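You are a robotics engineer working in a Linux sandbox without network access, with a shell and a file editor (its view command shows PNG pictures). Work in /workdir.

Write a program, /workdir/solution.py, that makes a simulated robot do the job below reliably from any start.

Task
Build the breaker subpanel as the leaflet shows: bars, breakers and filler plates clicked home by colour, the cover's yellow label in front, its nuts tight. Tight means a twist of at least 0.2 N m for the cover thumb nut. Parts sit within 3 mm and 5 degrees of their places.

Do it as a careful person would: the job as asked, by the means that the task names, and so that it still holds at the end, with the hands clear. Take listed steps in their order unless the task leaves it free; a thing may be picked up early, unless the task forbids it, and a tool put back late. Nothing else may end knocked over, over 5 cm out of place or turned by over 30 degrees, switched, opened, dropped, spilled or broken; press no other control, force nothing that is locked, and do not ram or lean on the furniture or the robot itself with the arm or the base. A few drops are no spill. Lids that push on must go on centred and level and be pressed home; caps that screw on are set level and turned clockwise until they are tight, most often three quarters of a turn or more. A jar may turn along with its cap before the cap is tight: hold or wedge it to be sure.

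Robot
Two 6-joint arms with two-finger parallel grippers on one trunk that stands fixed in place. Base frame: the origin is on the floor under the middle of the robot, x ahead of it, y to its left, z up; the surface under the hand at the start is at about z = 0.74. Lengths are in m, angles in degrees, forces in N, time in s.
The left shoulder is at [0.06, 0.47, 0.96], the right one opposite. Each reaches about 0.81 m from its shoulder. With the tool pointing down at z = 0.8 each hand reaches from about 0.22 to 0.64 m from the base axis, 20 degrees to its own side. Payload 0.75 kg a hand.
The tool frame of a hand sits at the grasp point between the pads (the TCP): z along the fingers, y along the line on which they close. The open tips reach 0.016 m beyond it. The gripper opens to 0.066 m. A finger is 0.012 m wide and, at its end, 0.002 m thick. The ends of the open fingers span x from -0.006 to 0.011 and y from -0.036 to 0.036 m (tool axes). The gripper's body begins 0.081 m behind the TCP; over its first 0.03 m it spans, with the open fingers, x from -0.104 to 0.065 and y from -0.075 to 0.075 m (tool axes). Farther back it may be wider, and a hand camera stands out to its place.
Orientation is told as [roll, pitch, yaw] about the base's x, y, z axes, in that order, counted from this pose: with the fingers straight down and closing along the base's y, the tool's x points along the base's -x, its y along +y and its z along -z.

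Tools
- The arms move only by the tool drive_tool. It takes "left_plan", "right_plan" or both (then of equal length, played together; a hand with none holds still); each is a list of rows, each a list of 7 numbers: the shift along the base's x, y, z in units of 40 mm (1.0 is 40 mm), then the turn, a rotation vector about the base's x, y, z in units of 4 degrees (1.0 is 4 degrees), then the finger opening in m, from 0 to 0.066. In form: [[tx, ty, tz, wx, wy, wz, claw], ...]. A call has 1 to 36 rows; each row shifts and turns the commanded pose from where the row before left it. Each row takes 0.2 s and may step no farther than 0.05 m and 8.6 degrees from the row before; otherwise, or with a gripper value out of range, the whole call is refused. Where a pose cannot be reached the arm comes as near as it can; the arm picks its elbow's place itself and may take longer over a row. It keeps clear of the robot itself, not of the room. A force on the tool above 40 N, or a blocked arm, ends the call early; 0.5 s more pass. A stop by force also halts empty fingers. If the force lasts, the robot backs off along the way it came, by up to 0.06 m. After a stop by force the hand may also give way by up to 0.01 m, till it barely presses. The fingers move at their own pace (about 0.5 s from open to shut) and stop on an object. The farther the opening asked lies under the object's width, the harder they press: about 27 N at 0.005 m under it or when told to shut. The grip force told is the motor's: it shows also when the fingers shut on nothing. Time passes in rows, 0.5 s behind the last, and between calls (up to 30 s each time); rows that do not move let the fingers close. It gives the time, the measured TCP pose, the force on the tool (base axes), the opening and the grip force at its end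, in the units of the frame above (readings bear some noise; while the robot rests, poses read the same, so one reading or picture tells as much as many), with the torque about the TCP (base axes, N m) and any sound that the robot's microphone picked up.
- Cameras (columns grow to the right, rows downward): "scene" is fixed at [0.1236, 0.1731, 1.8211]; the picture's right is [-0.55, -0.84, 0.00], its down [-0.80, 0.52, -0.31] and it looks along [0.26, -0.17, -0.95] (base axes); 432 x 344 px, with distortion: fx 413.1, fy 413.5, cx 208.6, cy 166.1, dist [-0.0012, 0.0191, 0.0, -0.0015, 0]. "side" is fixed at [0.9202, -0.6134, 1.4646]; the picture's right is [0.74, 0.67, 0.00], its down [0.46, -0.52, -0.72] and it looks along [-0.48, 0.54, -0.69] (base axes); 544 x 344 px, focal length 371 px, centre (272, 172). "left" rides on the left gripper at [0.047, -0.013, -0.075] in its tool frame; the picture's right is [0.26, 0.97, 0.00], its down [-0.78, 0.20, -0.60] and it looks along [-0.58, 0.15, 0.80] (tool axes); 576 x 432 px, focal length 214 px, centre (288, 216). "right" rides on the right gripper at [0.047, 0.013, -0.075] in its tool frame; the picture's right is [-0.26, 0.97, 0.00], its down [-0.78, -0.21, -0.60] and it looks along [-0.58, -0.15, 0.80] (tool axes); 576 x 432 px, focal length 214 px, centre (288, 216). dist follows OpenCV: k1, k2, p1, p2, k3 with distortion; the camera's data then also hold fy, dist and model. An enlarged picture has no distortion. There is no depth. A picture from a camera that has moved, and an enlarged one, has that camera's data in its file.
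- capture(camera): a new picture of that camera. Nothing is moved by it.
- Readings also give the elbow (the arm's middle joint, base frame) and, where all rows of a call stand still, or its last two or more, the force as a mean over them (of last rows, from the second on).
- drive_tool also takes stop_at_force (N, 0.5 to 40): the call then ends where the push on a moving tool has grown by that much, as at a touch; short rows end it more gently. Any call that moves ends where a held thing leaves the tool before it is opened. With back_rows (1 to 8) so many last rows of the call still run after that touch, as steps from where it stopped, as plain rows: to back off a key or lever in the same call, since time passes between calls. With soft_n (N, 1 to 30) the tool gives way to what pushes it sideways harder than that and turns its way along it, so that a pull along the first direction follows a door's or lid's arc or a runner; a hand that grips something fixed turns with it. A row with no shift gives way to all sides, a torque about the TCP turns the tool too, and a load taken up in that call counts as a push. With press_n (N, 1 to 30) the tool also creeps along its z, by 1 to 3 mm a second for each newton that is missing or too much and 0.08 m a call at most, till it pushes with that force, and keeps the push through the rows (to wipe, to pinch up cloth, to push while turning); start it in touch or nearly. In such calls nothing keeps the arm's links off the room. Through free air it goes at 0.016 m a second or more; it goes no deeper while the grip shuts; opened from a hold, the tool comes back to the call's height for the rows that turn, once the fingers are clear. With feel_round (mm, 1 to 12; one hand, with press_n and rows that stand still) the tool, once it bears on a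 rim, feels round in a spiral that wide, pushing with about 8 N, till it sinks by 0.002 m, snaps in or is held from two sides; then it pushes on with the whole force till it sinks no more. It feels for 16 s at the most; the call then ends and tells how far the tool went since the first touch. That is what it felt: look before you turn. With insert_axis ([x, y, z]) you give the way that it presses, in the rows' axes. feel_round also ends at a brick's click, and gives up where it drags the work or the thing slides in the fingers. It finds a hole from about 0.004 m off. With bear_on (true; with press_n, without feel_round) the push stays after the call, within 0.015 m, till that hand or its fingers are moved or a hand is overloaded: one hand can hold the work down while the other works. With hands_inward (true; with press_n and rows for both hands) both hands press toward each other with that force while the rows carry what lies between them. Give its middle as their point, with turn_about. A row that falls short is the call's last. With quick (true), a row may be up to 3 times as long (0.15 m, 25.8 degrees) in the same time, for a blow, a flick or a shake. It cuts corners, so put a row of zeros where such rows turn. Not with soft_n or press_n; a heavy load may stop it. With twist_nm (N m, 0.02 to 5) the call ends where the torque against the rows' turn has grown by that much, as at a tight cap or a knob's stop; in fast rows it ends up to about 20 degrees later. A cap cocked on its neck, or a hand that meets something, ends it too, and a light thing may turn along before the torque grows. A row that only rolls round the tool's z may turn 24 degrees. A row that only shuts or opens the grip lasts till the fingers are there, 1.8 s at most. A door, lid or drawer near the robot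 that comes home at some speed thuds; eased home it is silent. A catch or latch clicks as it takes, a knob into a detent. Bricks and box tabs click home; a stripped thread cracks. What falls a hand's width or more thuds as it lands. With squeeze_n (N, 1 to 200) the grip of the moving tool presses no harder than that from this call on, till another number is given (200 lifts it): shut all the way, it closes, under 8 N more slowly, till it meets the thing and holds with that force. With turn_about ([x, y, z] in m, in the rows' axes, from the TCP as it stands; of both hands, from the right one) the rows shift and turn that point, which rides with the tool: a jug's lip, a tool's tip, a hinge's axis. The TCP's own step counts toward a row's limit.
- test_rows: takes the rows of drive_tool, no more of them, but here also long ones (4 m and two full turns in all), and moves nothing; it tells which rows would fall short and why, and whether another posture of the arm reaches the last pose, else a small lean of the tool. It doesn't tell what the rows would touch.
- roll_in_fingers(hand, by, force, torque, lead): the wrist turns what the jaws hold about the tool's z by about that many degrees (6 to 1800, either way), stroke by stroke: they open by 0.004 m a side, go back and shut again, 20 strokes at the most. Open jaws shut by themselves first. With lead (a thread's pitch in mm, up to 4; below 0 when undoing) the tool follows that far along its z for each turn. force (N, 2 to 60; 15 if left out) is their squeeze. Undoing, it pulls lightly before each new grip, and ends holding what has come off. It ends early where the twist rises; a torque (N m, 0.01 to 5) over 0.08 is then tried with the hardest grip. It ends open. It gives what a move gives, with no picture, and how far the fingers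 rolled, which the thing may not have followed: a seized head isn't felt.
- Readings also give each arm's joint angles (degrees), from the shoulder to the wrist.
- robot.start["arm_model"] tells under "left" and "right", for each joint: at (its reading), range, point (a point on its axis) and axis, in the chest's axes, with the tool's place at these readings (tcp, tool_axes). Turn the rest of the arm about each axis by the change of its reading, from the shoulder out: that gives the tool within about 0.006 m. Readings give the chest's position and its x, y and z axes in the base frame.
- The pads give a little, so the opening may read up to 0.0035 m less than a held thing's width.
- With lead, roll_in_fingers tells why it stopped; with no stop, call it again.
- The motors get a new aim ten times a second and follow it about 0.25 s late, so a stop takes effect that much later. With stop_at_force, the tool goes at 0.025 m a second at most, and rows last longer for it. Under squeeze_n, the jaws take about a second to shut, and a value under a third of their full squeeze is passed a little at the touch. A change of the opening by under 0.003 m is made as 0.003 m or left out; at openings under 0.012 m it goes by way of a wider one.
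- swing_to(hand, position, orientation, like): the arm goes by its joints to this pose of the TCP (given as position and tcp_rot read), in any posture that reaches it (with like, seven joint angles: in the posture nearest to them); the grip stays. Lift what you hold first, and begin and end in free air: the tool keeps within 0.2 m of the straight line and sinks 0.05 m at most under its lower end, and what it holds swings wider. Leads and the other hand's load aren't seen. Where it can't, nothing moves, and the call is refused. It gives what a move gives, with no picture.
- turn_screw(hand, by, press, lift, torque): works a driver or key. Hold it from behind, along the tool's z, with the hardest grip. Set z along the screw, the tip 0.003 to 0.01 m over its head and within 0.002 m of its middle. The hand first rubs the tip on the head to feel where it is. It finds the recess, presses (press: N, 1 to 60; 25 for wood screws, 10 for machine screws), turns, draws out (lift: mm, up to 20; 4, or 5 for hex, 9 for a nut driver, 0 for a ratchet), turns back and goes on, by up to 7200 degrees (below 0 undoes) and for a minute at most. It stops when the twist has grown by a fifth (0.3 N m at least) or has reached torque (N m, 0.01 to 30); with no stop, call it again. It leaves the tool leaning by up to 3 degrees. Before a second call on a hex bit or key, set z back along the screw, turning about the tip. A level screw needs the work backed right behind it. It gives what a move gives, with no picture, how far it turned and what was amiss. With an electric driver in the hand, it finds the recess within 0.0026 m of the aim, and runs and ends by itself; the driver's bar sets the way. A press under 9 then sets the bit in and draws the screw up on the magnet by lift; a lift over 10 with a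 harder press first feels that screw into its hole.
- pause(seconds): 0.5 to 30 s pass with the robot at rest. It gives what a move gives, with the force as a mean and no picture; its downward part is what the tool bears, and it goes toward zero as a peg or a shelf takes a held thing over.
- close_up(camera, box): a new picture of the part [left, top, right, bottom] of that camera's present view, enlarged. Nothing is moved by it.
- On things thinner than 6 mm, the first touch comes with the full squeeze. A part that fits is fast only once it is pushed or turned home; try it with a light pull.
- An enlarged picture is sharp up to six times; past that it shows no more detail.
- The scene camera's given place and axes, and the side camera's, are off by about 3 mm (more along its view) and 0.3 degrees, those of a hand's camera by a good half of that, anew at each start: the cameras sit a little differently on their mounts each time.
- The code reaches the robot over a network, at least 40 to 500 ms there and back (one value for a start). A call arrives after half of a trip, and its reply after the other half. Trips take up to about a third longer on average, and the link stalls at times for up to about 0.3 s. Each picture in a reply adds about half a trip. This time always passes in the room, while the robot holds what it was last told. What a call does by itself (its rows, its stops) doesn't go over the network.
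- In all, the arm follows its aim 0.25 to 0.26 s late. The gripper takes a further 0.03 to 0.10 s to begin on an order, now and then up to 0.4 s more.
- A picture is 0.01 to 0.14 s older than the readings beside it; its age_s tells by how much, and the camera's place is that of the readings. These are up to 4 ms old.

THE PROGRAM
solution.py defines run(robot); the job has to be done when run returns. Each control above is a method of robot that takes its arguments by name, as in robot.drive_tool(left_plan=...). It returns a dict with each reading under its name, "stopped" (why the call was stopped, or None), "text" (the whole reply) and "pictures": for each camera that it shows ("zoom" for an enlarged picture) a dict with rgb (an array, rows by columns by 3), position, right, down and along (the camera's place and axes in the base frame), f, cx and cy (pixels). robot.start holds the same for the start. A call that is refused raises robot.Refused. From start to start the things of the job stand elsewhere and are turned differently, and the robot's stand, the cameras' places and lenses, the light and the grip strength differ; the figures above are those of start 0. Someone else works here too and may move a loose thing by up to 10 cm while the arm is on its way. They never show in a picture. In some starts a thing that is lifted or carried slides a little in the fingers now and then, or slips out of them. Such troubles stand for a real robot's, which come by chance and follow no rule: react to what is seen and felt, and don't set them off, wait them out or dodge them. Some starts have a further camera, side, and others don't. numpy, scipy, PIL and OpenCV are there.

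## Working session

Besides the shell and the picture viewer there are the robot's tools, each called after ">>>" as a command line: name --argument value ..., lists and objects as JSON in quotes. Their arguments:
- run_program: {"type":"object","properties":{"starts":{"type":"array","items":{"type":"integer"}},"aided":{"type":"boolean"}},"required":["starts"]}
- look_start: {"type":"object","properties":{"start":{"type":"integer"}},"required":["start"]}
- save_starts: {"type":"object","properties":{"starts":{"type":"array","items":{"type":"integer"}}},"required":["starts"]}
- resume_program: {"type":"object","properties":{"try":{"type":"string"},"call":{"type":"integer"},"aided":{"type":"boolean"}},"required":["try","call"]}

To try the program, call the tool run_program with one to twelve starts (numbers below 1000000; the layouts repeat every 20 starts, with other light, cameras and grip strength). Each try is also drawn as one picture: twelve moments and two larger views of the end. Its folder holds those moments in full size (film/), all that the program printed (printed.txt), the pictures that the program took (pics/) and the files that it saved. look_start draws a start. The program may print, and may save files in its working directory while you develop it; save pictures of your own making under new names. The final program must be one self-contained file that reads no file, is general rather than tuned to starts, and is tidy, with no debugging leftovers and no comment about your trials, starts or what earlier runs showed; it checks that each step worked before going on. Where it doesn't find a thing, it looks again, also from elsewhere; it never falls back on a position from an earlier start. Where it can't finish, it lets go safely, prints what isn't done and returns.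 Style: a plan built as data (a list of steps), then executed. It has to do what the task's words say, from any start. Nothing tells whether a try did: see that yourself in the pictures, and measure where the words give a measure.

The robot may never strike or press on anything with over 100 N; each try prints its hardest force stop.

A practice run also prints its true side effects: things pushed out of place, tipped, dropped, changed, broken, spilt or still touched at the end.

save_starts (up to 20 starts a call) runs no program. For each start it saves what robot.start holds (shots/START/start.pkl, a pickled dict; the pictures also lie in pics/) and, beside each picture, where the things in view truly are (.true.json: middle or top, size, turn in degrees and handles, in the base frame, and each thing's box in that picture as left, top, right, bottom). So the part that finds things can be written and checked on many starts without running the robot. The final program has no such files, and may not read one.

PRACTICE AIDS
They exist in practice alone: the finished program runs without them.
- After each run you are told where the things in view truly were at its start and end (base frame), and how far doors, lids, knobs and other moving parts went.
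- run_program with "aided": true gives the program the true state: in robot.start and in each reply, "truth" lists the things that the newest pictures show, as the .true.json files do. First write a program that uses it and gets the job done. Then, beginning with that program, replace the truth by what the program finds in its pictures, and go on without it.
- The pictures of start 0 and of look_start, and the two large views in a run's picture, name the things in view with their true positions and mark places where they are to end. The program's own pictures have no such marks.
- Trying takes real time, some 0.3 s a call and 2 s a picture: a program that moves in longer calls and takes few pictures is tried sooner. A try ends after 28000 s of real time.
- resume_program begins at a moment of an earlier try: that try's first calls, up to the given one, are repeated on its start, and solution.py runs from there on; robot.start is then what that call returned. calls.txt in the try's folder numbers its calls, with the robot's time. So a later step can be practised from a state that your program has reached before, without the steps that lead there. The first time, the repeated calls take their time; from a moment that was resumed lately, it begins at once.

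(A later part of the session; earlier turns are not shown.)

```bash
cd /workdir; cat src/e_models.py src/f_survey.py
```

```text
# ---------------------------------------------------------------- the kit (mm; the origin is on the board, under the box's middle)

WOOD, BOARD, PINE = (175, 150, 100), (105, 95, 70), (160, 120, 70)
STEEL, SILVER, BRASS, COPPER = (145, 160, 180), (200, 200, 200), (175, 145, 60), (185, 105, 55)
BLACK, SLATE = (50, 50, 54), (62, 64, 70)
COLOURS = {"white": (205, 215, 220), "green": (55, 145, 80), "red": (205, 55, 55), "blue": (60, 100, 190),
           "yellow": (225, 200, 50), "orange": (215, 105, 35), "steel": STEEL, "silver": (190, 205, 225)}
BOTH = (-1, 1)
PITCH, ROW, PAN, RIM, SHEET = 26.22, 43.0, 11.0, 53.0, 2.0
HOLDER, HOLDER_FLOOR, STUD, STUD_TOP, RIB = 121.0, 25.0, (89.0, 134.0), 69.4, 125.0


def roofed(xs, ys, zs, rise, inset, colour):
    (x0, x1), (y0, y1) = sorted(xs), sorted(ys)
    rings = [[(x0 + i, y0 + i, z), (x1 - i, y0 + i, z), (x1 - i, y1 - i, z), (x0 + i, y1 - i, z)]
             for i, z in ((0, zs[1]), (inset, zs[1] + rise))]
    return [block(xs, ys, zs, colour), Solid(*rings, colour, trusted=False)]


def box_model():
    solids = [block((-102, 102), (-147, 147), (0, 4), (70, 82, 95), trusted=False),
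              block((-91, 91), (-96.5, 96.5), (4, PAN), SLATE),
              *roofed((-5.3, 5.3), (-96.5, 96.5), (PAN, 19), 3, 3.5, SLATE)]
    for s in BOTH:
        tint, y = COLOURS["white" if s > 0 else "green"], s * HOLDER
        solids += [block((s * 105, s * 102), (-150, 150), (0, RIM), STEEL),
                   block((-105, 105), (s * 150, s * 147), (0, RIM), STEEL),
                   block(around(s * ROW, 14), (-88, 88), (PAN, PAN + 0.3), COPPER),
                   block((-62, 62), around(y, 21.8), (4, HOLDER_FLOOR), tint),
                   *roofed((s * 80.9, s * 91), (-96.5, 96.5), (PAN, 16.8), 2.5, 3.5, SLATE)]
        solids += [block(around(s * ROW, 28), around(k * PITCH, 2), (PAN, 20), (130, 70, 40)) for k in range(-3, 4)]
        for t in BOTH:
            solids += [block((s * 76, s * 104), (t * 121, t * 149), (RIM - 3, RIM), STEEL),
                       disc((s * STUD[0], t * STUD[1]), 2.2, (RIM, STUD_TOP), SILVER, sides=8),
                       block((-50, 50), (y + t * 6.6, y + t * 10.9), (HOLDER_FLOOR, 28.3), tint),
                       block((t * 55.6, t * 62), around(y, 21.8), (HOLDER_FLOOR, 28.3), tint)]
    return solids


def breaker_model(colour):
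    poles = (-0.5, 0.5) if colour == "yellow" else (0,)
    more = PITCH * (len(poles) - 1)
    width, digits = around(0, 24.6 + more), 100 if more else 235
    return [block((-36.8, 36.8), width, (0, 39.7), BLACK), block((-21.7, 21.7), width, (39.7, 57.6), BLACK),
            block((-3.9, 3.9), around(0, 11.9 + more), (57.6, 68.2), COLOURS[colour]),
            block((-20.15, 20.15), around(0, 21.4 + more), (57.6, 57.85), COLOURS[colour]),
            *[block(around(s * 12.5, 9), around(0, 14), (57.85, 57.9), np.add(COLOURS[colour], digits) / 2, trusted=False)
              for s in BOTH],
            block((-25.3, 25.3), around(0, 24.9 + more), (15.6, 33.9), (255, 255, 255)),
            *[disc((s * 29.55, p * PITCH), 3.5, (39.7, 40), SILVER, sides=8) for s in BOTH for p in poles]]


def bar_model(colour):
    terminals = (np.arange(8) - 3.5) * 12.58
    return [block((-55, 55), (-6, 6), (0, 16), BRASS if colour == "green" else (135, 132, 125)),
            block((-50, 50), (-6.25, 6.25), (9.5, 16.4), COLOURS[colour]),
            *[disc((x, 0), 3.3, (16.4, 18), (175, 175, 175), sides=8) for x in terminals],
            *[disc((x, 5), 2.2, (-6.1, 6.1), (25, 25, 25), axis=1, sides=8) for x in terminals]]


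def cover_model(colour):
    sheet, paint = (0, SHEET), (SHEET, SHEET + 0.1)
    solids = [block((-19.6, 19.6), (-92.6, 92.6), sheet, STEEL), block((-11, 11), (-75, 75), paint, (235, 235, 235)),
              block((-97, -75), (-65, 65), paint, COLOURS["yellow"])]
    for s in BOTH:
        solids += [block((s * 66.5, s * 105), (-92.6, 92.6), sheet, STEEL),
                   block((-105, 105), (s * 92.6, s * 150), sheet, STEEL),
                   block((-39.5, 39.5), around(s * RIB, 11.7), (SHEET, 18.6), STEEL),
                   *[disc((t * STUD[0], s * STUD[1]), 4.1, paint, BLACK, sides=8) for t in BOTH]]
    return solids


def filler_model(colour):
    tint = COLOURS[colour]
    return [block((-22.5, 22.5), (-12.2, 12.2), (0, 5), tint), block((-28, 28), (-12.5, 12.5), (5, 7), tint),
            block((-15.7, 15.7), (-5.9, 5.9), (7, 27.5), tint)]


def nut_model(colour):
    return [disc((0, 0), 12.8, (0, 14), COLOURS[colour]), disc((0, 0), 3.2, (14, 14.1), BLACK, sides=8)]


MODELS = {"bar": bar_model, "breaker": breaker_model, "main": breaker_model, "cover": cover_model,
          "nut": nut_model, "filler": filler_model}
BOARD_SPAN, BOARD_THICK, BATTEN = np.array([(-212, 122), (-470, 400)]), 12.0, 12.0
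BOX = box_model()
BENCH = [block(*BOARD_SPAN, (-BOARD_THICK, 0), BOARD, trusted=False),
         block((-260, 600), (-800, 800), (-40, -BOARD_THICK), WOOD, trusted=False),
         *[block(xs, ys, (0, BATTEN), PINE, trusted=False) for xs, ys in (
             ((-22, -12), (-447, -219)), ((47, 57), (-447, -219)), ((-97, -67), (-406, -396)), ((-97, -67), (-268, -258)),
             ((-120, -105), (-40, 40)), ((105, 120), (-40, 40)), ((-40, 40), (-165, -150)), ((-40, 40), (150, 165)))]]


class Part:
    """A part of the kit and where it was last seen: `home` if it is fitted, `tumbled` if it isn't flat on the bench."""

    def __init__(self, kind, colour, T, tumbled=False):
        self.kind, self.colour, self.T, self.tumbled, self.home = kind, colour, T, tumbled, False

    def __str__(self):
        return f"{self.colour} {self.kind}"

    @property
    def solids(self):
        return model(self.kind, self.colour)

    @property
    def corners(self):
        return np.vstack([solid.corners for solid in self.solids])

    @property
    def middle(self):
        return apply(self.T, (self.corners.min(0) + self.corners.max(0)) / 2)

    @property
    def upright(self):
        return self.T[2, 2] > 0.9


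def solids_of(parts):
    return [pair for part in parts for pair in placed(part.solids, part.T)]


@cache
def model(kind, colour):
    return MODELS[kind](colour)


def rests(kind, colour):
    """The ways in which a part can lie on the board, each with the turn after which it looks the same again."""
    if kind == "cover":
        return [(pose(Z * BATTEN * MM), 360)]
    if kind == "nut":
        return [(np.eye(4), 10)]
    if kind == "filler":
        return [(np.eye(4), 180)]
    return [(np.eye(4), 180), (pose(Z * model(kind, colour)[0].corners[:, 1].max(), turn(X, 90)), 360)]


@cache
def symmetries(kind):
    return [pose(axes=turn(Z, angle)) for angle in range(0, 360, {"cover": 360, "nut": 15}.get(kind, 180))]


def aspects(kind):
    """Orientations that show a part from all its sides."""
    return [pose(axes=turn(X, tilt) @ turn(Z, yaw)) for tilt in np.arange(0, 100 if kind == "cover" else 181, 22.5)
            for yaw in np.arange(0, 360 / len(symmetries(kind)), 22.6 / max(np.sin(np.radians(tilt)), 0.01))]


def ground(place):
    """The height of what carries a loose part here: the board, or the table beside it."""
    on_board = ((place[:2] > BOARD_SPAN[:, 0] * MM) & (place[:2] < BOARD_SPAN[:, 1] * MM)).all()
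    return 0.0 if on_board else -BOARD_THICK * MM


TIP = np.array([3.0, 0.0, 15.5]) * MM


def finger_model(width):
    sections = [(15.5, -2.5, 8.5, 0, 2.5), (-35, -16, 21, 2.5, 20), (-57, -21, 33, 3, 23), (-81, -15, 30, 3, 24)]
    rings = [[[(x, s * (width / 2 + y), z) for x, y in ((x0, y0), (x1, y0), (x1, y1), (x0, y1))]
              for z, x0, x1, y0, y1 in sections] for s in BOTH]
    return [Solid(a, b, BLACK, trusted=False) for finger in rings for a, b in zip(finger, finger[1:])]


# ---------------------------------------------------------------- finding things with the fixed camera

def top_view(views, xs, ys, z):
    """What the views show on a level, as an array over these x and y."""
    points = np.stack(np.broadcast_arrays(xs[:, None], ys[None], z), -1)
    image, best = np.full(points.shape, 100, np.float32), np.zeros(points.shape[:2])
    for view in views:
        pixels = view.project(points)
        margin = np.minimum(pixels, view.size - pixels).min(-1)
        better = margin > best
        image[better], best[better] = view.colours(pixels)[better], margin[better]
    return image


def features(colours):
    """Two channels of hue, in which board, table and shadows are nearly alike, and one of brightness."""
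    r, g, b = np.moveaxis(np.log(np.asarray(colours, np.float32) + 15), -1, 0)
    return np.stack([r - g, b - (r + g) / 2, 0.5 * np.maximum(np.maximum(r, g), b)], -1)


def correlation(image, template, mask):
    """Normalised correlation, with a mask for each channel. Flat stretches of the image score low."""
    def sums(values, kernel):
        return cv2.matchTemplate(np.ascontiguousarray(values), np.ascontiguousarray(kernel), cv2.TM_CCORR)
    area = mask.sum((0, 1))
    template = template - (template * mask).sum((0, 1)) / area
    own_spread = ((template ** 2 + 1e-4) * mask).sum()
    spread = sums(image ** 2, mask) - sum(sums(image[..., c], mask[..., c]) ** 2 / area[c] for c in range(3))
    return sums(image, template * mask) / np.sqrt(own_spread * (np.maximum(spread, 0) + 0.1 * own_spread))


def masks(body, ring):
    """Hue counts on a body and round it, brightness on the body alone."""
    body = body.astype(np.float32)
    wider = cv2.dilate(body, np.ones((2 * ring + 1,) * 2))
    return np.dstack([wider, wider, body])


def likenesses(views, solids, rest, period, span, count, level=None, layer=0.02):
    """The poses, with a score for each, at which the views look most like this body's top layer seen from above."""
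    corners = apply(rest, np.vstack([solid.corners for solid in solids]))
    grain = np.clip(np.ptp(corners, axis=0).max() / 65, 2 * MM, 5 * MM)
    middle = (corners.min(0) + corners.max(0)) / 2 * [1, 1, 0]
    half = int(np.linalg.norm((corners - middle)[:, :2], axis=1).max() / grain) + 4
    steps = np.arange(-half, half + 1) * grain
    grid = np.stack(np.broadcast_arrays(steps[:, None], steps[None], -10.0), -1)
    depth, colour, _ = cast(middle + 10 * Z, grid.reshape(-1, 3), placed(solids, rest))
    height = 10 - 10 * depth
    colour[~np.isfinite(depth)] = BOARD
    if level is None:
        level = np.median(height[colour.max(1) > 140])
    sheets = [cv2.GaussianBlur(features(colour).reshape(grid.shape), (0, 0), 0.8),
              masks((height > level - layer).reshape(grid.shape[:2]), 2)]
    xs, ys = [np.arange(low - half * grain, high + half * grain, grain) for low, high in span]
    image = cv2.GaussianBlur(features(top_view(views, xs, ys, level)), (0, 0), 0.6)
    yaws = np.arange(0, period, 10 if half * grain < 0.06 else 6)
    scores = [correlation(image, *[cv2.warpAffine(sheet, cv2.getRotationMatrix2D((half, half), float(yaw), 1),
                                                  grid.shape[:2]) for sheet in sheets]) for yaw in yaws]
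    best, which = np.max(scores, 0), np.argmax(scores, 0)
    peaks = np.argwhere(best == cv2.dilate(best, np.ones((9, 9))))
    return [(best[i, j], pose((xs[i + half], ys[j + half], 0), turn(Z, yaws[which[i, j]])) @ shifted(rest, -middle))
            for i, j in sorted(peaks, key=lambda peak: -best[tuple(peak)])[:count]]


def resemblance(view, part, others):
    """How well the picture agrees with the part at its pose (up to 1); not at all if it does as well without it."""
    pixels = np.clip(view.project(apply(part.T, part.corners)), 0, view.size)
    low, high = pixels.min(0), pixels.max(0)
    step = max((high - low).max(), 10) / 50
    grid = np.stack(np.meshgrid(*[np.arange(a - 5 * step, b + 5 * step, step) for a, b in zip(low, high)]), -1)
    depth, colour = expected_colours(view, grid.reshape(-1, 2), placed(part.solids, part.T))
    behind, backdrop = expected_colours(view, grid.reshape(-1, 2), others)
    body = depth < behind
    colour[~body] = backdrop[~body]
    mask = masks(body.reshape(grid.shape[:2]), 4) * view.shows(grid)[..., None]
    if mask[..., 2].sum() < 20:
        return 0.0
    seen, *expected = [cv2.GaussianBlur(features(c).reshape(mask.shape), (0, 0), 0.8)
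                       for c in (view.colours(grid), colour, backdrop)]
    with_it, without = [float(correlation(seen, template, mask)[0, 0]) for template in expected]
    return with_it * (with_it > without + 0.06)


def framing(view, points):
    """The box for a close-up that holds these points."""
    pixels = view.project(points)
    low, high = pixels.min(0), pixels.max(0)
    half = np.clip(((high - low) / view.size).max(), 1 / 6, 1) * view.size / 2
    middle = np.clip((low + high) / 2, half, view.size - half)
    return [int(v) for v in (*(middle - half), *(middle + half))]


def region(middle, half):
    return np.asarray(middle) + np.array([(i, j, k) for i in BOTH for j in BOTH for k in BOTH]) * half


class Overview:
    """The fixed camera, with its place told by the box: `base` takes the robot's base frame to the box's."""

    def __init__(self, robot, camera):
        self.robot, self.camera = robot, camera
        self.correction = self.base = pose(-Z * (TABLE + BOARD_THICK * MM))

    def whole(self):
        return View(self.robot.capture(camera=self.camera)["pictures"][self.camera], self.correction)

    def close_up(self, points):
        box = framing(View(self.robot.start["pictures"][self.camera], self.correction), points)
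        return View(self.robot.close_up(camera=self.camera, box=box)["pictures"]["zoom"], self.correction)

    def find_box(self):
        for _, T in likenesses([self.whole()], BOX, np.eye(4), 360, [(0.25, 0.8), (-0.4, 0.4)], 3, 0.025):
            view = self.close_up(apply(T, region((0, 0, 0.03), (0.13, 0.17, 0.03))))
            found = fit([view], BOX, T, freedom([8, 8, 3], [0.3, 0.3, 2.5]), placed(BENCH, T))
            found = fit([view], BOX, found.T, freedom(3, 0.3), placed(BENCH, T))
            if found.share > 0.5:
                self.correction = inv(found.T) @ self.correction
                self.base = inv(pose(found.T[:3, 3], turn(Z, heading(found.T[:3, 0])))) @ self.base
                return True
        return False

    def follow(self, landmarks, others):
        """Makes up for the board having slid on the table, and tells how far that was."""
        view = self.close_up(region((0, 0, 0.03), (0.13, 0.17, 0.03)))
        for shift in (3, 12):
            found = fit([view], landmarks, np.eye(4), freedom([shift, shift, 0], [0, 0, shift / 5]), others)
            note("follow %.2f" % found.share, found.T[:3, 3] / MM, np.degrees(rotvec(found.T)))  #dev
            if found.share > 0.5:
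                self.correction = inv(found.T) @ self.correction
                return np.linalg.norm(found.T[:3, 3]) + 0.2 * np.linalg.norm(rotvec(found.T))
        return 0.0

    def tiles(self):
        return [self.close_up(region((x, y, 0.03), (0.11, 0.13, 0.03)))
                for y in np.linspace(-0.46, 0.38, 5) for x in (-0.16, 0.05)]


TABLE = 0.74
SEARCHED, NEAR, CLEAR = [(-0.275, 0.17), (-0.59, 0.51)], 0.08, 1.1
FLAT, ANY_WAY = freedom([3, 3, 0], [0, 0, 4]), freedom([3, 3, 4], 8)


def tint_of(views, part, others):
    """How much the coloured faces of a breaker look like each colour, as far as they can be seen."""
    points = apply(part.T, np.vstack([region((0, 0, 0.063), (0.002, 0.004, 0.003)),
                                      region((0, 0, 0.0577), (0.016, 0.009, 0))]))
    seen = []
    for view in views:
        pixels = view.project(points)
        _, colour, _ = cast(view.eye, view.rays(pixels), placed(part.solids, part.T) + others)
        shown = view.shows(pixels, 2) & (colour == COLOURS[part.colour]).all(1)
        seen += list(view.colours(pixels)[shown])
    hue = np.log(np.reshape(seen, (-1, 3)) + 15)
    hue = (hue - hue.mean(1, keepdims=True)).sum(0) / (len(seen) + 2)
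    return {name: hue @ unit(np.log(tint) - np.log(tint).mean()) for name, tint in COLOURS.items()}


def over_box(place):
    return (np.abs(place[:2]) < (0.11, 0.155)).all()


def overlapping(a, b):
    return np.linalg.norm(a.middle - b.middle) < 0.015 or any(
        solid.holds(apply(inv(p.T), q.middle), 4 * MM) for p, q in ((a, b), (b, a)) for solid in p.solids)


def nearest(views, part):
    """The views that show a part best."""
    views = sorted(views, key=lambda view: np.linalg.norm(view.project(part.middle) - view.size / 2))
    return views[:4 if part.kind == "cover" else 1]


def merit(views, part, scenery, free):
    """Fits a part to the views, and tells how well they bear it out."""
    found = fit(nearest(views, part), part.solids, part.T, free, scenery, part.middle, 4, 1000 if part.tumbled else 400)
    part.T = found.T
    return resemblance(nearest(views, part)[0], part, scenery) + found.share / 2


def still_there(views, part, parts):
    scenery = placed(BOX + BENCH, np.eye(4)) + solids_of(other for other in parts if other is not part)
    return merit(views, part, scenery, FLAT) > 0.95


def flat_sightings(views, kind, colour, count):
    """Where the views look like this part, standing or lying on the bench."""
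    parts = [Part(kind, colour, T) for rest, period in rests(kind, colour)
             for score, T in likenesses(views, model(kind, colour), rest, period, SEARCHED, count) if score > 0.4]
    return [Part(kind, colour, shifted(part.T, Z * ground(part.middle))) for part in parts if not over_box(part.middle)]


def tumbled_sightings(views, kind, colour, place, known, relief):
    """Where the views look like this part near a place, any way up and resting on whatever is there."""
    eye, place = views[0].eye, np.append(place[:2], 0.03)
    frame = pose(place, Rotation.align_vectors([eye - place], [Z])[0].as_matrix())
    squared = [copy(view) for view in views]
    for view in squared:
        view.frame = inv(frame) @ view.frame
    centred = pose(-Part(kind, colour, np.eye(4)).middle)
    found = [sighting for aspect in aspects(kind) for sighting in likenesses(
        squared, model(kind, colour), aspect @ centred, 360, [(-NEAR, NEAR)] * 2, 4, 0.0, 1.0)]
    parts = []
    for _, T in sorted(found, key=lambda sighting: -sighting[0]):
        part = Part(kind, colour, frame @ T, True)
        ray = unit(part.middle - eye)
        if (len(parts) < 24 and sum(np.linalg.norm(np.cross(other.middle - eye, ray)) < 0.012 for other in parts) < 6
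                and all(np.linalg.norm(np.cross(other.middle - eye, ray)) > 0.008 for other in known)):
            points = part.middle + (apply(part.T, part.corners) - part.middle) * [0.75, 0.75, 1]
            clear = [d for d in np.arange(-0.15, 0.1, MM) if relief.room(points + d * ray) > 0]
            parts += [Part(kind, colour, shifted(part.T, d * ray), True) for d in clear[-1:]]
    return parts


def accept(views, sightings, wanted, known, refuted, least):
    """Takes the best sightings of wanted kinds, the clear ones first: they may explain or partly hide the others."""
    parts = []

    def welcome(part):
        room = sum(kind == part.kind for kind, _ in wanted) > sum(other.kind == part.kind for other in parts)
        return room and not any(overlapping(part, other) for other in known + parts)

    def score(part):
        doubts = sum(other.kind == part.kind and np.linalg.norm(other.middle - part.middle) < 0.008 for other in refuted)
        scenery = placed(BOX + BENCH, np.eye(4)) + solids_of(known + parts)
        return merit(views, part, scenery, ANY_WAY if part.tumbled else FLAT) - 0.1 * (doubts + part.tumbled)

    while True:
        scores, before = {part: score(part) for part in filter(welcome, sightings)}, len(parts)
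        sightings = sorted((part for part in scores if scores[part] > 0.5), key=lambda part: -scores[part])
        for part in sightings:
            needed = CLEAR if len(parts) > before else least
            if scores[part] > needed and welcome(part) and score(part) > needed:
                parts.append(part)
                if part.tumbled or scores[part] < CLEAR: note("   accept", part, "T" * part.tumbled, "%.2f" % scores[part], part.middle / MM, "tilt %.0f" % degrees_apart(part.T[:3, 2], Z))  #dev
        if len(parts) == before:
            return parts


def lacking(wanted, parts):
    return list((Counter(wanted) - Counter((part.kind, part.colour) for part in parts)).elements())


def tell_colours(views, parts, wanted, known):
    """Shares out the wanted colours among the breakers by the tint of their toggles."""
    breakers, colours = [part for part in parts if part.kind == "breaker"], [c for k, c in wanted if k == "breaker"]
    scenery = placed(BOX + BENCH, np.eye(4)) + solids_of(known)
    tints = [tint_of(views, part, scenery + solids_of(p for p in parts if p is not part)) for part in breakers]
    if breakers:
        for i, j in zip(*linear_sum_assignment([[-tint[colour] for colour in colours] for tint in tints])):
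            breakers[i].colour = colours[j]
    return parts


def survey(views, kit, known, refuted, places, base):
    """Finds the kit's parts that aren't known: flat on the bench, or tumbled near the (kind, place) pairs given."""
    wanted = lacking(kit, known)
    sightings = [part for sort in sorted(set(wanted)) for part in flat_sightings(views, *sort, 4 + kit.count(sort))]
    clear = tell_colours(views, accept(views, sightings, wanted, known, refuted, CLEAR), wanted, known)
    relief = Relief(known + clear, base)
    for kind, colour in sorted(set(lacking(wanted, clear))):
        for place in (place for sought, place in places if sought == kind):
            sightings += tumbled_sightings(views, kind, colour, place, known + clear, relief)
    others = accept(views, sightings, lacking(wanted, clear), known + clear, refuted, 0.85)
    return tell_colours(views, clear + others, wanted, known)
```

```bash
cd /workdir; sed -n 1,330p src/i_job.py
```

```text
# ---------------------------------------------------------------- the plan

Step = namedtuple("Step", "action kind colour place")


def seat(x, y, z):
    return pose(np.array([x, y, z]) * MM)


PLAN = [
    Step("click", "bar", "white", seat(0, HOLDER, HOLDER_FLOOR + 1)),
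    Step("click", "bar", "green", seat(0, -HOLDER, HOLDER_FLOOR + 1)),
    Step("click", "main", "yellow", seat(ROW, 2.5 * PITCH, PAN + 1)),
    *[Step("click", "breaker", colour, seat(ROW, (1 - k) * PITCH, PAN + 1))
      for k, colour in enumerate(["red", "red", "green", "blue"])],
    *[Step("click", "breaker", colour, seat(-ROW, (3 - k) * PITCH, PAN + 1))
      for k, colour in enumerate(["blue", "red", "blue", "green", "red", "blue"])],
    Step("lay", "cover", "steel", seat(0, 0, RIM)),
    *[Step(action, "nut", "silver", seat(i * STUD[0], j * STUD[1], RIM + SHEET))
      for i in BOTH for j in BOTH for action in ("start", "tighten")],
    *[Step("click", "filler", "orange", seat(i * ROW, -3 * PITCH, RIM + SHEET - 4)) for i in (1, -1)],
]

# How high over its seat a part first meets its guides, how far it keeps off its neighbour till then,
# under which height it has entered them, and the height that the hand aims at (mm).
ENTRY = {"bar": (6, 0, 3, -2), "main": (10, 0, 7, -2), "breaker": (10, 5, 7, -2), "nut": (14.5, 0, 8.5, 1.5),
         "filler": (6, 4, 3, -2)}
# Where the left hand looks from, to learn its offsets and to search the bench: place, lean and heading.
CALIBRATION = [((-0.14, 0.06, 0.16), 5, -20), ((-0.06, 0.12, 0.15), 25, -80), ((-0.1, 0.03, 0.15), 35, 5)]
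LOOKOUTS = [((-0.12, 0.3, 0.2), 0, 0), ((-0.14, 0.05, 0.2), 0, -20)]
WEIGHTS, ELBOW_ROOM = {"cover": 4.0}, 0.14
ATTEMPTS, PATIENCE = 24, 6
PUSHES = (4, 8, 12, 15, 18, 21, 24, 27, 30, 30)
THREAD, THREAD_TURNS, BEARING_TWIST, TIGHT_TWIST = 0.8, 6, 0.15, 0.2


# ---------------------------------------------------------------- the job

class Setback(Exception):
    """Something has gone wrong that a new look may mend."""


def leaning(place, lean, towards):
    """A tool pose whose fingers point down, tilted by `lean` towards a heading."""
    return pose(place, turn(Z, towards) @ turn(Y, -lean) @ DOWN)


def resting(part):
    """How far the pose of a part at rest may be off."""
    spin = 0 if part.kind == "nut" else 3
    return freedom(4, [5, 5, spin], part.T) if part.tumbled else freedom([3, 3, 1], [0.4, 0.4, spin])


def spiral(radius):
    """Level offsets that wind out to this radius in two turns, and end in the middle again."""
    return [turn(Z, 45 * k) @ X * radius * (k % 17) / 16 for k in range(1, 18)]


class Job:
    def __init__(self, robot):
        self.overview = Overview(robot, "scene")
        self.hands = [Hand(robot, side, self.overview.base) for side in ("left", "right")]
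        self.parts, self.refuted, self.parked, self.taught = [], [], set(), set()
        self.troubles = Setback, robot.Refused, np.linalg.LinAlgError
        self.kit = [(step.kind, step.colour) for step in PLAN if step.action != "tighten"]

    # ------------------------------------------------ knowing where things are

    def relief(self, without=None):
        return Relief([part for part in self.parts if part is not without], self.overview.base)

    def fingers(self):
        return [pair for hand in self.hands for pair in placed(finger_model(hand.width), hand.tool)]

    def landmarks(self, without=None):
        return BOX + [solid.moved(T) for solid, T in solids_of(p for p in self.parts if p.home and p is not without)]

    def scenery(self, without):
        return placed(BOX + BENCH, np.eye(4)) + self.fingers() + solids_of(p for p in self.parts if p is not without)

    def park(self, hand):
        if hand not in self.parked:
            outward = 55 if hand.side == "left" else -55
            place = hand.chain.shoulder + turn(Z, outward) @ X * 0.24 + Z * 0.06
            hand.travel(hand.root @ leaning(place, 0, outward), self.relief())
            self.parked.add(hand)

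    def begin(self):
        for hand in self.hands:
            self.park(hand)
        if not any(self.overview.find_box() for _ in range(3)):
            raise Setback("the box is not to be seen")
        for hand in self.hands:
            hand.base = self.overview.base
        self.take_stock()

    def take_stock(self):
        """Checks with the fixed camera that the loose parts are where they were, and finds those that are not."""
        for hand in self.hands:
            self.park(hand)
        loose = [part for part in self.parts if not part.home]
        if self.parts:
            slid = self.overview.follow(self.landmarks(), placed(BENCH, np.eye(4)) + solids_of(loose))
            for hand in self.hands:
                hand.unsettle(max(slid / MM, 1))
            if slid > 3 * MM:
                self.taught.clear()
        views = self.overview.tiles()
        for part in [part for part in loose if not still_there(views, part, self.parts)]:
            self.lose(part)
        known = list(self.parts)  #dev
        self.search(views, self.last_seen())
        keep_stock(self, views, known, lacking(self.kit, known))  #dev

    def last_seen(self):
        """The places at which parts were lost most lately, each with the part's kind."""
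        places = []
        for part in self.refuted[:-5:-1]:
            if all(kind != part.kind or np.linalg.norm(place - part.middle[:2]) > 0.03 for kind, place in places):
                places.append((part.kind, part.middle[:2]))
        return places

    def search(self, views, places):
        found = survey(views, self.kit, self.parts, self.refuted, places, self.overview.base)
        note("stock: searched", lacking(self.kit, self.parts)[:3], "found", [(str(p), "T" if p.tumbled else "LU"[int(p.upright)], p.middle / MM) for p in found][:3], "have", len(self.parts + found))  #dev
        self.parts += found

    def search_all_over(self, step):
        """Looks for a step's missing part in every nook with the fixed camera, and then with the hands' cameras."""
        self.take_stock()
        if not self.spare(step):
            grid = product(*[np.arange(low + NEAR / 2, high, 2 * NEAR) for low, high in SEARCHED])
            self.search(self.overview.tiles(), [(step.kind, np.array(place)) for place in grid])
        for hand, lookout in product(self.hands, LOOKOUTS):
            if not self.spare(step):
                self.call(hand)
                self.search([self.look_from(hand, *lookout)[0]], self.last_seen())

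    def spare(self, step):
        return [part for part in self.parts if not part.home and (part.kind, part.colour) == (step.kind, step.colour)]

    def lose(self, part, reason=""):
        """Forgets a part that is not where it was thought to be, and gives the setback."""
        self.parts.remove(part)
        self.refuted.append(part)
        return Setback(reason)

    def other(self, hand):
        return self.hands[hand is self.hands[0]]

    def call(self, hand):
        """Gets the other arm out of the way. At its first call, the hand learns its offsets from looks at the box."""
        self.park(self.other(hand))
        self.parked.discard(hand)
        if hand not in self.taught:
            sights = 0
            for lookout in CALIBRATION * 2:
                sights += self.look_from(hand, *lookout)[1]
                if sights == len(CALIBRATION):
                    self.taught.add(hand)
                    return
            raise Setback(f"the {hand.side} hand does not see the box")

    def look_from(self, hand, place, lean, towards):
        mirror, hand.opening = 1 if hand.side == "left" else -1, WIDEST
        T = leaning(np.multiply(place, (1, mirror, 1)), lean, towards * mirror)
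        while hand.stretch(T) > 0.575:
            T = shifted(T, unit(apply(hand.root, hand.chain.shoulder) - T[:3, 3]) * [0.01, 0.01, 0])
        hand.travel(T, self.relief())
        return self.look(hand)

    def look(self, hand, part=None, held=None):
        """A picture from the hand, placed by the box and what is fitted in it; and whether that was seen well."""
        if held is not None:
            part.T = hand.tool @ held
        view = hand.picture()
        others = placed(BENCH, np.eye(4)) + self.fingers() + solids_of(p for p in self.parts if not p.home or p is part)
        placed_well = hand.register(view, self.landmarks(part), others)
        keep(view, hand, self.parts, part)  #dev
        return view, placed_well

    def sight(self, hand, part, free):
        """Looks at a part that lies still, and corrects its pose. Tells whether it is about where it was thought."""
        view, _ = self.look(hand)
        found = fit([view], part.solids, part.T, free, self.scenery(part), part.middle, 4)
        likeness = resemblance(view, Part(part.kind, part.colour, found.T), self.scenery(part))
        note("sight", part, "share %.2f n %d like %.2f" % (found.share, found.count, likeness), gap(part.T, found.T)[:3] / MM, np.degrees(gap(part.T, found.T)[3:]))  #dev
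        keep(None, hand, [Part(part.kind, part.colour, found.T)], None); truly(hand, part)  #dev
        if found.share + likeness < 0.85 or found.count < 12:
            return False
        part.T = found.T
        return True

    def in_hand(self, hand, part, held):
        """Looks at the part between the fingers and gives its pose in the tool's frame."""
        view, placed_well = self.look(hand, part, held)
        if over_box(part.middle) and not placed_well:
            hand.unsettle(8)
            view, placed_well = self.look(hand, part, held)
            if not placed_well:
                raise Setback("the box is not where it was")
        snug, slid = [fit([view], part.solids, hand.tool @ held, free, self.scenery(part), apply(hand.tool, TIP), 4)
                      for free in (freedom(2, 2), freedom(4, 9))]
        found = slid if slid.share > snug.share + 0.1 else snug
        g = gap(hand.tool @ held, found.T)  #dev
        note("in hand share %.2f %.2f n %d" % (snug.share, slid.share, found.count), g[:3] / MM, np.degrees(g[3:]), "at", Part(part.kind, part.colour, found.T).middle / MM, "tilt %.0f" % degrees_apart(found.T[:3, 2], Z), "w %.1f" % hand.width)  #dev
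        keep(None, hand, [Part(part.kind, part.colour, found.T)], None); truly(hand, part)  #dev
        return inv(hand.tool) @ found.T if found.share > 0.35 else held

    # ------------------------------------------------ moving parts

    def way(self, part, goal, most, giver=None):
        relief = self.relief(part)
        return route(Stop(part, part.T, relief, giver=giver), [Stop(part, goal, relief)], self.hands, most)

    def choose(self, step):
        """The part for this step that is easiest to bring there, and the first hop of its route."""
        spare = sorted(self.spare(step), key=lambda part: (not part.upright, np.linalg.norm(part.middle[:2] - (-0.17, 0))))
        spare = [part for part in spare if over_box(part.middle)] or spare
        ways = [(*self.way(part, step.place, 1), part) for part in spare]
        for part in spare:
            if min(way[0] for way in ways) > (26 if part is spare[0] else 1000):
                ways.append((*self.way(part, step.place, 4), part))
        cost, hop, part = min(ways, key=lambda way: way[0])
        if hop is None:
            part, hop = self.unblock(spare)
        note("\nHOP", part, "T" if part.tumbled else "UL"[not part.upright], "cost %.0f" % cost, hop.hand.side, "w", hop.grasp.width, "lean %.0f %.0f" % tuple(degrees_apart((T @ hop.grasp.T)[:3, 2], -Z) for T in (hop.start, hop.end)), hop.start[:3, 3] / MM, hop.end[:3, 3] / MM, "t", hop.hand.reading["clock"])  #dev
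        return part, hop

    def unblock(self, parts):
        """One of these parts, else the nearest of their neighbours, with any hop that takes it to a free place."""
        pairs = [(np.linalg.norm(other.middle - part.middle), part, other) for part in parts for other in self.parts
                 if not other.home]
        for distance, part, other in sorted(pairs, key=lambda pair: pair[0]):
            if distance < ELBOW_ROOM:
                relief = self.relief(other)
                ends = [stop for stop in free_stops(other, relief) if np.linalg.norm(stop.middle - part.middle) > ELBOW_ROOM]
                more_grasps = rescue_grasps(part.kind, part.colour) if other is part else ()
                hop = route(Stop(other, other.T, relief), ends, self.hands, 1, more_grasps)[1]
                if hop:
                    return other, hop
        raise self.lose(parts[0], "no hand gets to it")

    def grasp(self, part, hop):
        """Shuts the fingers on the part, and gives its pose in the tool's frame."""
        hand, grasp = hop.hand, hop.grasp
        held = inv(grasp.T) @ grasp.taking @ inv(hand.tool) @ part.T
        hand.grip(0)
        note("gripped %.1f" % hand.width, "expected", grasp.width)  #dev
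        if not -3.5 < hand.width - grasp.width < 1.6 + grasp.tilt / 10:
            hand.grip(grasp.opening)
            raise Setback("the fingers have missed it")
        held[1, 3] = inv(grasp.T)[1, 3]
        hand.burden, part.tumbled = WEIGHTS.get(part.kind, 0.0), False
        return held

    def fetch(self, part, hop):
        """Takes the part up, and gives its pose in the tool's frame."""
        hand, grasp, part.T = hop.hand, hop.grasp, hop.start
        if hop.stop.giver and self.other(hand) not in self.taught:
            self.call(self.other(hand))
        self.call(hand)
        hand.opening, rise = grasp.opening, lifted(part, hop.start)
        hand.travel(shifted(part.T @ grasp.taking, rise), self.relief())
        if part.tumbled:
            self.sight(hand, part, resting(part))
        hand.glide(shifted(part.T @ grasp.taking, Z * 0.028))
        if not self.sight(hand, part, resting(part)):
            raise self.lose(part, "it is not where it was")
        if not hand.land(part.T @ grasp.taking):
            raise Setback("the fingers do not get to it")
        held = self.grasp(part, hop)
        hand.glide(shifted(hand.tool, rise))
        self.check_grip(part, hop, held)
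        return held

    def lift(self, part, hand, held):
        hand.ease()
        hand.glide(shifted(hand.tool, lifted(part, hand.tool @ held, 0.005)))

    def check_grip(self, part, hop, held):
        part.T = hop.hand.tool @ held
        if hop.hand.width < hop.grasp.width - 4:
            note("slip at", part.T[:3, 3] / MM)  #dev
            raise self.lose(part, "it has slipped out")

    def bring(self, part, hop, held, above):
        """Carries the part to a pose above its destination and looks how it sits in the fingers."""
        hand, level = hop.hand, above[2, 3] - hop.end[2, 3]
        hover = shifted(above, lifted(part, hop.end) - Z * level) @ inv(held)
        hand.travel(hover, self.relief(part), apply(held, part.corners))
        self.check_grip(part, hop, held)
        hand.glide(above @ inv(held))
        self.check_grip(part, hop, held)
        return self.in_hand(hand, part, held)

    def leave(self, hand, opening):
        hand.burden = 0.0
        hand.ease()
        hand.grip(opening)
        hand.glide(shifted(hand.tool, Z * 0.028), step=0.01)

    def rise(self, hand):
        height = apply(hand.tool, TIP)[2]
        if height < CARRY:
            hand.glide(shifted(hand.tool, Z * (CARRY + 0.01 - height)))

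    def set_down(self, part, hop, held):
        hand = hop.hand
        held = self.bring(part, hop, held, shifted(hop.end, Z * 0.02))
        hand.glide(shifted(hop.end, -Z * MM) @ inv(held), step=0.007, free=False)
        note("set", gap(hop.end, hand.tool @ held)[:3] / MM)  #dev
        self.leave(hand, hop.grasp.release)
        part.T = hop.end
        if not self.sight(hand, part, resting(part)):
            raise Setback("it does not stand as it was put")

    def put_aside(self, part, hop, held):
        """Sets a part down that can't go where it should."""
        stops = [Stop(part, hop.start, self.relief(part))] if part.kind == "cover" else free_stops(part, self.relief(part))
        _, end = min((stop.best(hop.hand, hop.grasp, True) for stop in stops), key=lambda way: way[0])
        self.lift(part, hop.hand, held)
        self.set_down(part, hop._replace(end=hop.start if end is None else end), held)

    def hand_over(self, part, hop, held, goal):
        """Passes a lying bar to the other hand, which takes it from its top. Gives that hand's hop and hold."""
        giver = hop.hand
        giver.travel(hop.end @ inv(held), self.relief(part), apply(held, part.corners))
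```

```bash
cd /workdir; sed -n 331,620p src/i_job.py
```

```text
        self.check_grip(part, hop, held)
        held = self.in_hand(giver, part, held)
        part.T = giver.tool @ held
        onward = self.way(part, goal, 3, giver)[1]
        if onward is None:
            raise Setback("the other hand does not get to it")
        taker, grasp, part.T = onward.hand, onward.grasp, onward.start
        note("OVER", taker.side, "lean %.0f" % degrees_apart(grasp.T[:3, 2], -Z), onward.end[:3, 3] / MM, np.degrees(giver.joints), np.degrees(taker.inverse(part.T @ grasp.T)))  #dev
        self.parked.discard(taker)
        taker.opening = grasp.width + 18
        taker.travel(part.T @ grasp.T @ pose(-Z * 0.06), self.relief(part))
        taker.glide(part.T @ grasp.T @ pose(-Z * 0.025))
        self.sight(taker, part, freedom(2, 2))
        taker.glide(part.T @ grasp.T)
        note("taker off", gap(part.T @ grasp.T, taker.tool)[:3] / MM)  #dev
        try:
            held = self.grasp(part, onward)
        except Setback:
            taker.glide(taker.tool @ pose(-Z * 0.06))
            self.park(taker)
            raise
        giver.grip(hop.grasp.width + 14)
        giver.glide(giver.tool @ pose(-Z * 0.06))
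        self.park(giver)
        return onward, held

    def move(self, part, hop, goal, finish=None):
        """Makes one hop towards the goal. If it fails with the part still in the fingers, the part is set down."""
        hop.hand.shunned[hop.grasp] += 3
        held = self.fetch(part, hop)
        try:
            if hop.stop.giver:
                hop, held = self.hand_over(part, hop, held, goal)
            (finish if hop.stop.T is goal else self.set_down)(part, hop, held)
        except self.troubles:
            if hop.hand.opening == 0 and hop.hand.width > hop.grasp.width - 4:
                self.put_aside(part, hop, held)
            raise
        hop.hand.shunned[hop.grasp] = 0
        self.rise(hop.hand)

    # ------------------------------------------------ fitting parts

    def insert(self, part, hop, held, radii):
        """Lowers the part into its guides, feeling round in a spiral of each radius (mm) in turn if it sticks."""
        hand, goal = hop.hand, hop.end
        entry, aside, entered, aim = np.array(ENTRY[part.kind]) * MM
        above, low = shifted(goal, (0, -aside, entry + 0.018)), shifted(goal, Z * aim)
        for radius in radii:
            held = self.bring(part, hop, held, above)
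            hand.land(shifted(goal, Z * (entry + 3 * MM)) @ inv(held), (1.4, 1.4, 2.8))
            hand.glide(low @ inv(held), step=0.005, free=False)
            note("lowered", gap(goal, hand.tool @ held)[:3] / MM, np.degrees(gap(goal, hand.tool @ held)[3:]))  #dev
            if radius and (hand.tool @ held)[2, 3] - goal[2, 3] > entered:
                hand.glide(*[shifted(low, offset) @ inv(held) for offset in spiral(radius * MM)], free=False)
                note("wiggled", gap(goal, hand.tool @ held)[:3] / MM)  #dev
            self.check_grip(part, hop, held)
            if part.T[2, 3] - goal[2, 3] < entered:
                return held
            self.lift(part, hand, held)
        raise Setback("it does not go in")

    def press_home(self, part, hop, held):
        hand = hop.hand
        hand.sounds = ""
        for _ in range(2):
            held = self.insert(part, hop, held, (3, 4, 5, 6))
            if hand.press(apply(hand.tool, TIP), PUSHES):
                break
            self.lift(part, hand, held)
        else:
            raise Setback("it does not click home")
        self.leave(hand, hop.grasp.release)
        part.T = hop.end; self.sight(hand, part, freedom(2, 2))  #dev
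        note("RESULT", part, gap(hop.end, part.T)[:3] / MM, np.degrees(gap(hop.end, part.T)[3:]))  #dev
        part.home, part.T = True, hop.end

    def set_on_stud(self, nut, hop, held):
        """A nut that misses its stud tips in the fingers, so it gets one try for each grip."""
        hand, rest = hop.hand, shifted(hop.end, Z * THREAD * THREAD_TURNS * MM)
        self.insert(nut, hop, held, [0])
        self.leave(hand, hop.grasp.release)
        nut.T = rest
        seen = self.sight(hand, nut, freedom(2, [2, 2, 0]))
        level = seen and np.linalg.norm(nut.T[:3, 3] - rest[:3, 3]) < 4.5 * MM
        note("RESULT", nut, gap(hop.end, nut.T)[:3] / MM, np.degrees(gap(hop.end, nut.T)[3:]))  #dev
        nut.home, nut.T = level, rest
        if not level:
            hand.land(rest @ inv(held))
            hand.grip(0)
            self.check_grip(nut, hop, held)
            raise Setback("it does not sit level on its stud")

    def perch(self, cover):
        """The hop that lays the cover on the breakers' toggles, where both hands reach its ribs."""
        relief = self.relief(cover)
        ends = [Stop(cover, seat(-33, y, PAN + 69.4), relief, -y / 20) for y in (0, -15, -30, -40, -48)]
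        hop = route(Stop(cover, cover.T, relief), ends, self.hands, 1)[1]
        if hop is None:
            raise Setback("no hand gets to it")
        note("\nHOP cover", hop.hand.side, "lean %.0f" % degrees_apart(hop.grasp.T[:3, 2], -Z), hop.end[:3, 3] / MM, hop.hand.reading["clock"])  #dev
        return hop

    def take_ribs(self, cover, goal):
        """Brings both hands down astride the cover's ribs. Gives each one's pose in the cover's frame."""
        holds = {}
        for hand, side in zip(self.hands, (1, -1)):
            if hand not in self.taught:
                self.call(hand)
            options = [seat(0, side * RIB, 0) @ grasp.T for grasp in grasps("rib")]
            holds[hand] = min(options, key=lambda T: strain(hand, shifted(cover.T @ T, Z * 0.03)) + strain(hand, goal @ T))
        for hand, hold in sorted(holds.items(), key=lambda item: item[0] in self.parked):
            self.parked.discard(hand)
            hand.opening = 28
            hand.travel(shifted(cover.T @ hold, Z * 0.03), self.relief())
            if not self.sight(hand, cover, freedom(2, [1.5, 1.5, 1])):
                raise self.lose(cover, "it is not where it was")
        for hand, hold in holds.items():
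            if not hand.land(cover.T @ hold, 2):
                raise Setback("the fingers do not get to it")
        return holds

    def carry(self, cover, held, *poses, step=0.006):
        """Both hands carry the cover through these poses. Gives the height at which its higher end then is."""
        path = waypoints([cover.T, *poses], step)
        drive({hand: hand.ahead(eased([hand.inverse(T @ inv(held[hand])) for T in path]), False) for hand in held})
        note("carried", [gap(poses[-1], hand.tool @ held[hand])[:3] / MM for hand in held], [hand.width for hand in held])  #dev
        if min(hand.width for hand in held) < 8:
            cover.T = between(*[hand.tool @ held[hand] for hand in held], 0.5)
            raise self.lose(cover, "it has slipped out")
        cover.T = poses[-1]
        return max(apply(hand.tool @ held[hand], Y * side * RIB * MM)[2] for hand, side in zip(held, (1, -1)))

    def lower_cover(self, cover, goal):
        """Both hands take the cover by its ribs and lower it over the studs and the breakers."""
        holds = self.take_ribs(cover, goal)
        held = {hand: inv(hand.tool) @ cover.T for hand in holds}
        above, low, seated = shifted(goal, Z * 0.036), shifted(goal, -Z * 3 * MM), goal[2, 3] + 5 * MM
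        for hand in holds:
            hand.grip(0)
            hand.burden, held[hand][1, 3] = WEIGHTS["cover"] / 2, inv(holds[hand])[1, 3]
        try:
            for attempt in range(3):
                self.carry(cover, held, shifted(cover.T, Z * (above[2, 3] - cover.T[2, 3])), above)
                for hand in held:
                    with suppress(Setback):
                        held[hand] = self.in_hand(hand, cover, held[hand])
                cover.T = above
                if (self.carry(cover, held, low, step=0.004) < seated
                        or self.carry(cover, held, *[shifted(low, offset) for offset in spiral(4 * MM)]) < seated):
                    break
            cover.T = between(*[hand.tool @ held[hand] for hand in held], 0.5)
        finally:
            for hand in held:
                hand.burden = 0.0
                hand.ease()
                hand.grip(28)
        seen = []
        for hand in held:
            hand.glide(shifted(hand.tool, Z * 0.04))
            seen.append(self.sight(hand, cover, freedom(2, 1)))
            note("RESULT", cover, gap(goal, cover.T)[:3] / MM, np.degrees(gap(goal, cover.T)[3:]))  #dev
        if any(seen) and np.abs(apply(cover.T, cover.corners) - apply(goal, cover.corners)).max() < 5 * MM:
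            cover.home, cover.tumbled, cover.T = True, False, goal

    def come_to_nut(self, hand, nut, goal, grasp, yaw):
        """Looks how high the nut sits on its stud, and brings the open fingers down round it."""
        hand.opening = grasp.width + 9
        hand.travel(shifted(turned(nut, yaw) @ grasp.T, Z * 0.028), self.relief())
        self.sight(hand, nut, freedom([0.7, 0.7, 1.5], 0))
        note("nut at", gap(goal, nut.T)[:3] / MM)  #dev
        nut.T = shifted(goal, Z * np.clip(nut.T[2, 3] - goal[2, 3], 0, THREAD * THREAD_TURNS * MM))
        if not hand.land(turned(nut, yaw) @ grasp.T):
            raise Setback("the fingers do not get to it")

    def wind(self, hand, nut, grasp, yaws, twist):
        """Turns the nut through these headings, and goes back open. Tells whether the twist has ended that early."""
        path = [turned(nut, yaw) @ grasp.T for yaw in yaws]
        hand.regain_track()
        hand.grip(0)
        gripped = hand.width > grasp.width - 3.5
        done = gripped and hand.glide(*path[1:], free=False, twist_nm=twist)
        stop = hand.reading["stopped"]
        note("wind", twist, done, (apply(hand.tool, TIP) - apply(path[-1], TIP)) / MM, "w %.1f" % hand.width, hand.reading[hand.side + "_wrist_torque"][2], hand.reading["clock"])  #dev
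        hand.grip(grasp.width + 9)
        if done:
            hand.glide(*path[-2::-1], free=False)
        elif not gripped or "torque" not in stop:
            raise Setback("the fingers have lost it")
        return not done

    # ------------------------------------------------ the plan's actions: each tells whether its step is done

    def click(self, step):
        part, hop = self.choose(step)
        self.move(part, hop, step.place, self.press_home)
        return part.home

    def start(self, step):
        part, hop = self.choose(step)
        self.move(part, hop, step.place, self.set_on_stud)
        return part.home

    def lay(self, step):
        cover = self.spare(step)[0]
        if not over_box(cover.middle):
            self.move(cover, self.perch(cover), step.place)
        self.lower_cover(cover, step.place)
        return cover.home

    def tighten(self, step):
        """Runs the nut down till it bears, then pulls it up till the fingers slip, which takes about 0.3 N m."""
        goal = step.place
        nut = min(self.parts, key=lambda part: np.linalg.norm(part.T[:3, 3] - goal[:3, 3]))
        _, hand, grasp, yaws = max((stroke(hand, nut, self.relief(nut)) for hand in self.hands), key=lambda way: way[0])
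        note("\nSTROKE", hand.side, yaws[0] - yaws[-1], "lean %.0f" % degrees_apart(grasp.T[:3, 2], -Z))  #dev
        self.call(hand)
        self.come_to_nut(hand, nut, goal, grasp, yaws[0])
        turns = (yaws[0] - yaws[-1]) / 360
        for _ in range(int(1.3 * THREAD_TURNS / turns) + 1):
            if self.wind(hand, nut, grasp, yaws, BEARING_TWIST):
                break
            nut.T = shifted(nut.T, -Z * min(turns * THREAD * MM, nut.T[2, 3] - goal[2, 3]))
        else:
            raise Setback("it does not come to bear")
        self.rise(hand)
        yaws = yaws[max(len(yaws) // 2 - 3, 0):][:7]
        self.come_to_nut(hand, nut, goal, grasp, yaws[0])
        if nut.T[2, 3] - goal[2, 3] > 2.5 * MM:
            raise Setback("it bears before it is down")
        for twist in (3 * TIGHT_TWIST,) * 3 + (TIGHT_TWIST,) * 3:
            if self.wind(hand, nut, grasp, yaws, twist):
                note("TIGHT", twist)  #dev
                self.rise(hand)
                return True
        raise Setback("it does not take the twist")

    # ------------------------------------------------ going through the plan

    def let_go(self, hand):
        """Lowers whatever is still between the fingers till it bears on something, opens them and lifts the hand."""
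        hand.burden = 0.0
        if hand.opening == 0:
            hand.grip(0)
            if hand.width > 3:
                tip = apply(hand.tool, TIP)
                drop = max(tip[2] - self.relief().under(tip[None], 8)[0] - 5 * MM, 0)
                hand.glide(shifted(hand.tool, -Z * drop), step=0.005, free=False, stop_at_force=8)
            self.leave(hand, min(hand.width + 12, WIDEST))
        self.rise(hand)

    def do(self, step):
        """Gets a step done, hop by hop, with a new look after each setback. Tells whether it is done."""
        setbacks = Counter()
        for _ in range(ATTEMPTS):
            try:
                if step.action != "tighten" and not self.spare(step):
                    self.search_all_over(step)
                    if not self.spare(step):
                        return False
                if getattr(self, step.action)(step):
                    return True
            except self.troubles as trouble:
                print(f"{step.colour} {step.kind}: {trouble}")
                for hand in self.hands:
                    self.let_go(hand)
                self.take_stock()
                setbacks[str(trouble)] += 1
                if setbacks[str(trouble)] == PATIENCE:
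                    break
        return False


def run(robot):
    job, steps = Job(robot), list(PLAN)
    try:
        job.begin()
        while steps and job.do(steps[0]):
            del steps[0]
    except job.troubles as trouble:
        print(f"Stopped: {trouble}")
    for hand in job.hands:
        with suppress(*job.troubles):
            job.let_go(hand)
            job.park(hand)
    for step in steps:
        print(f"Not done: {step.action} the {step.colour} {step.kind}")
```

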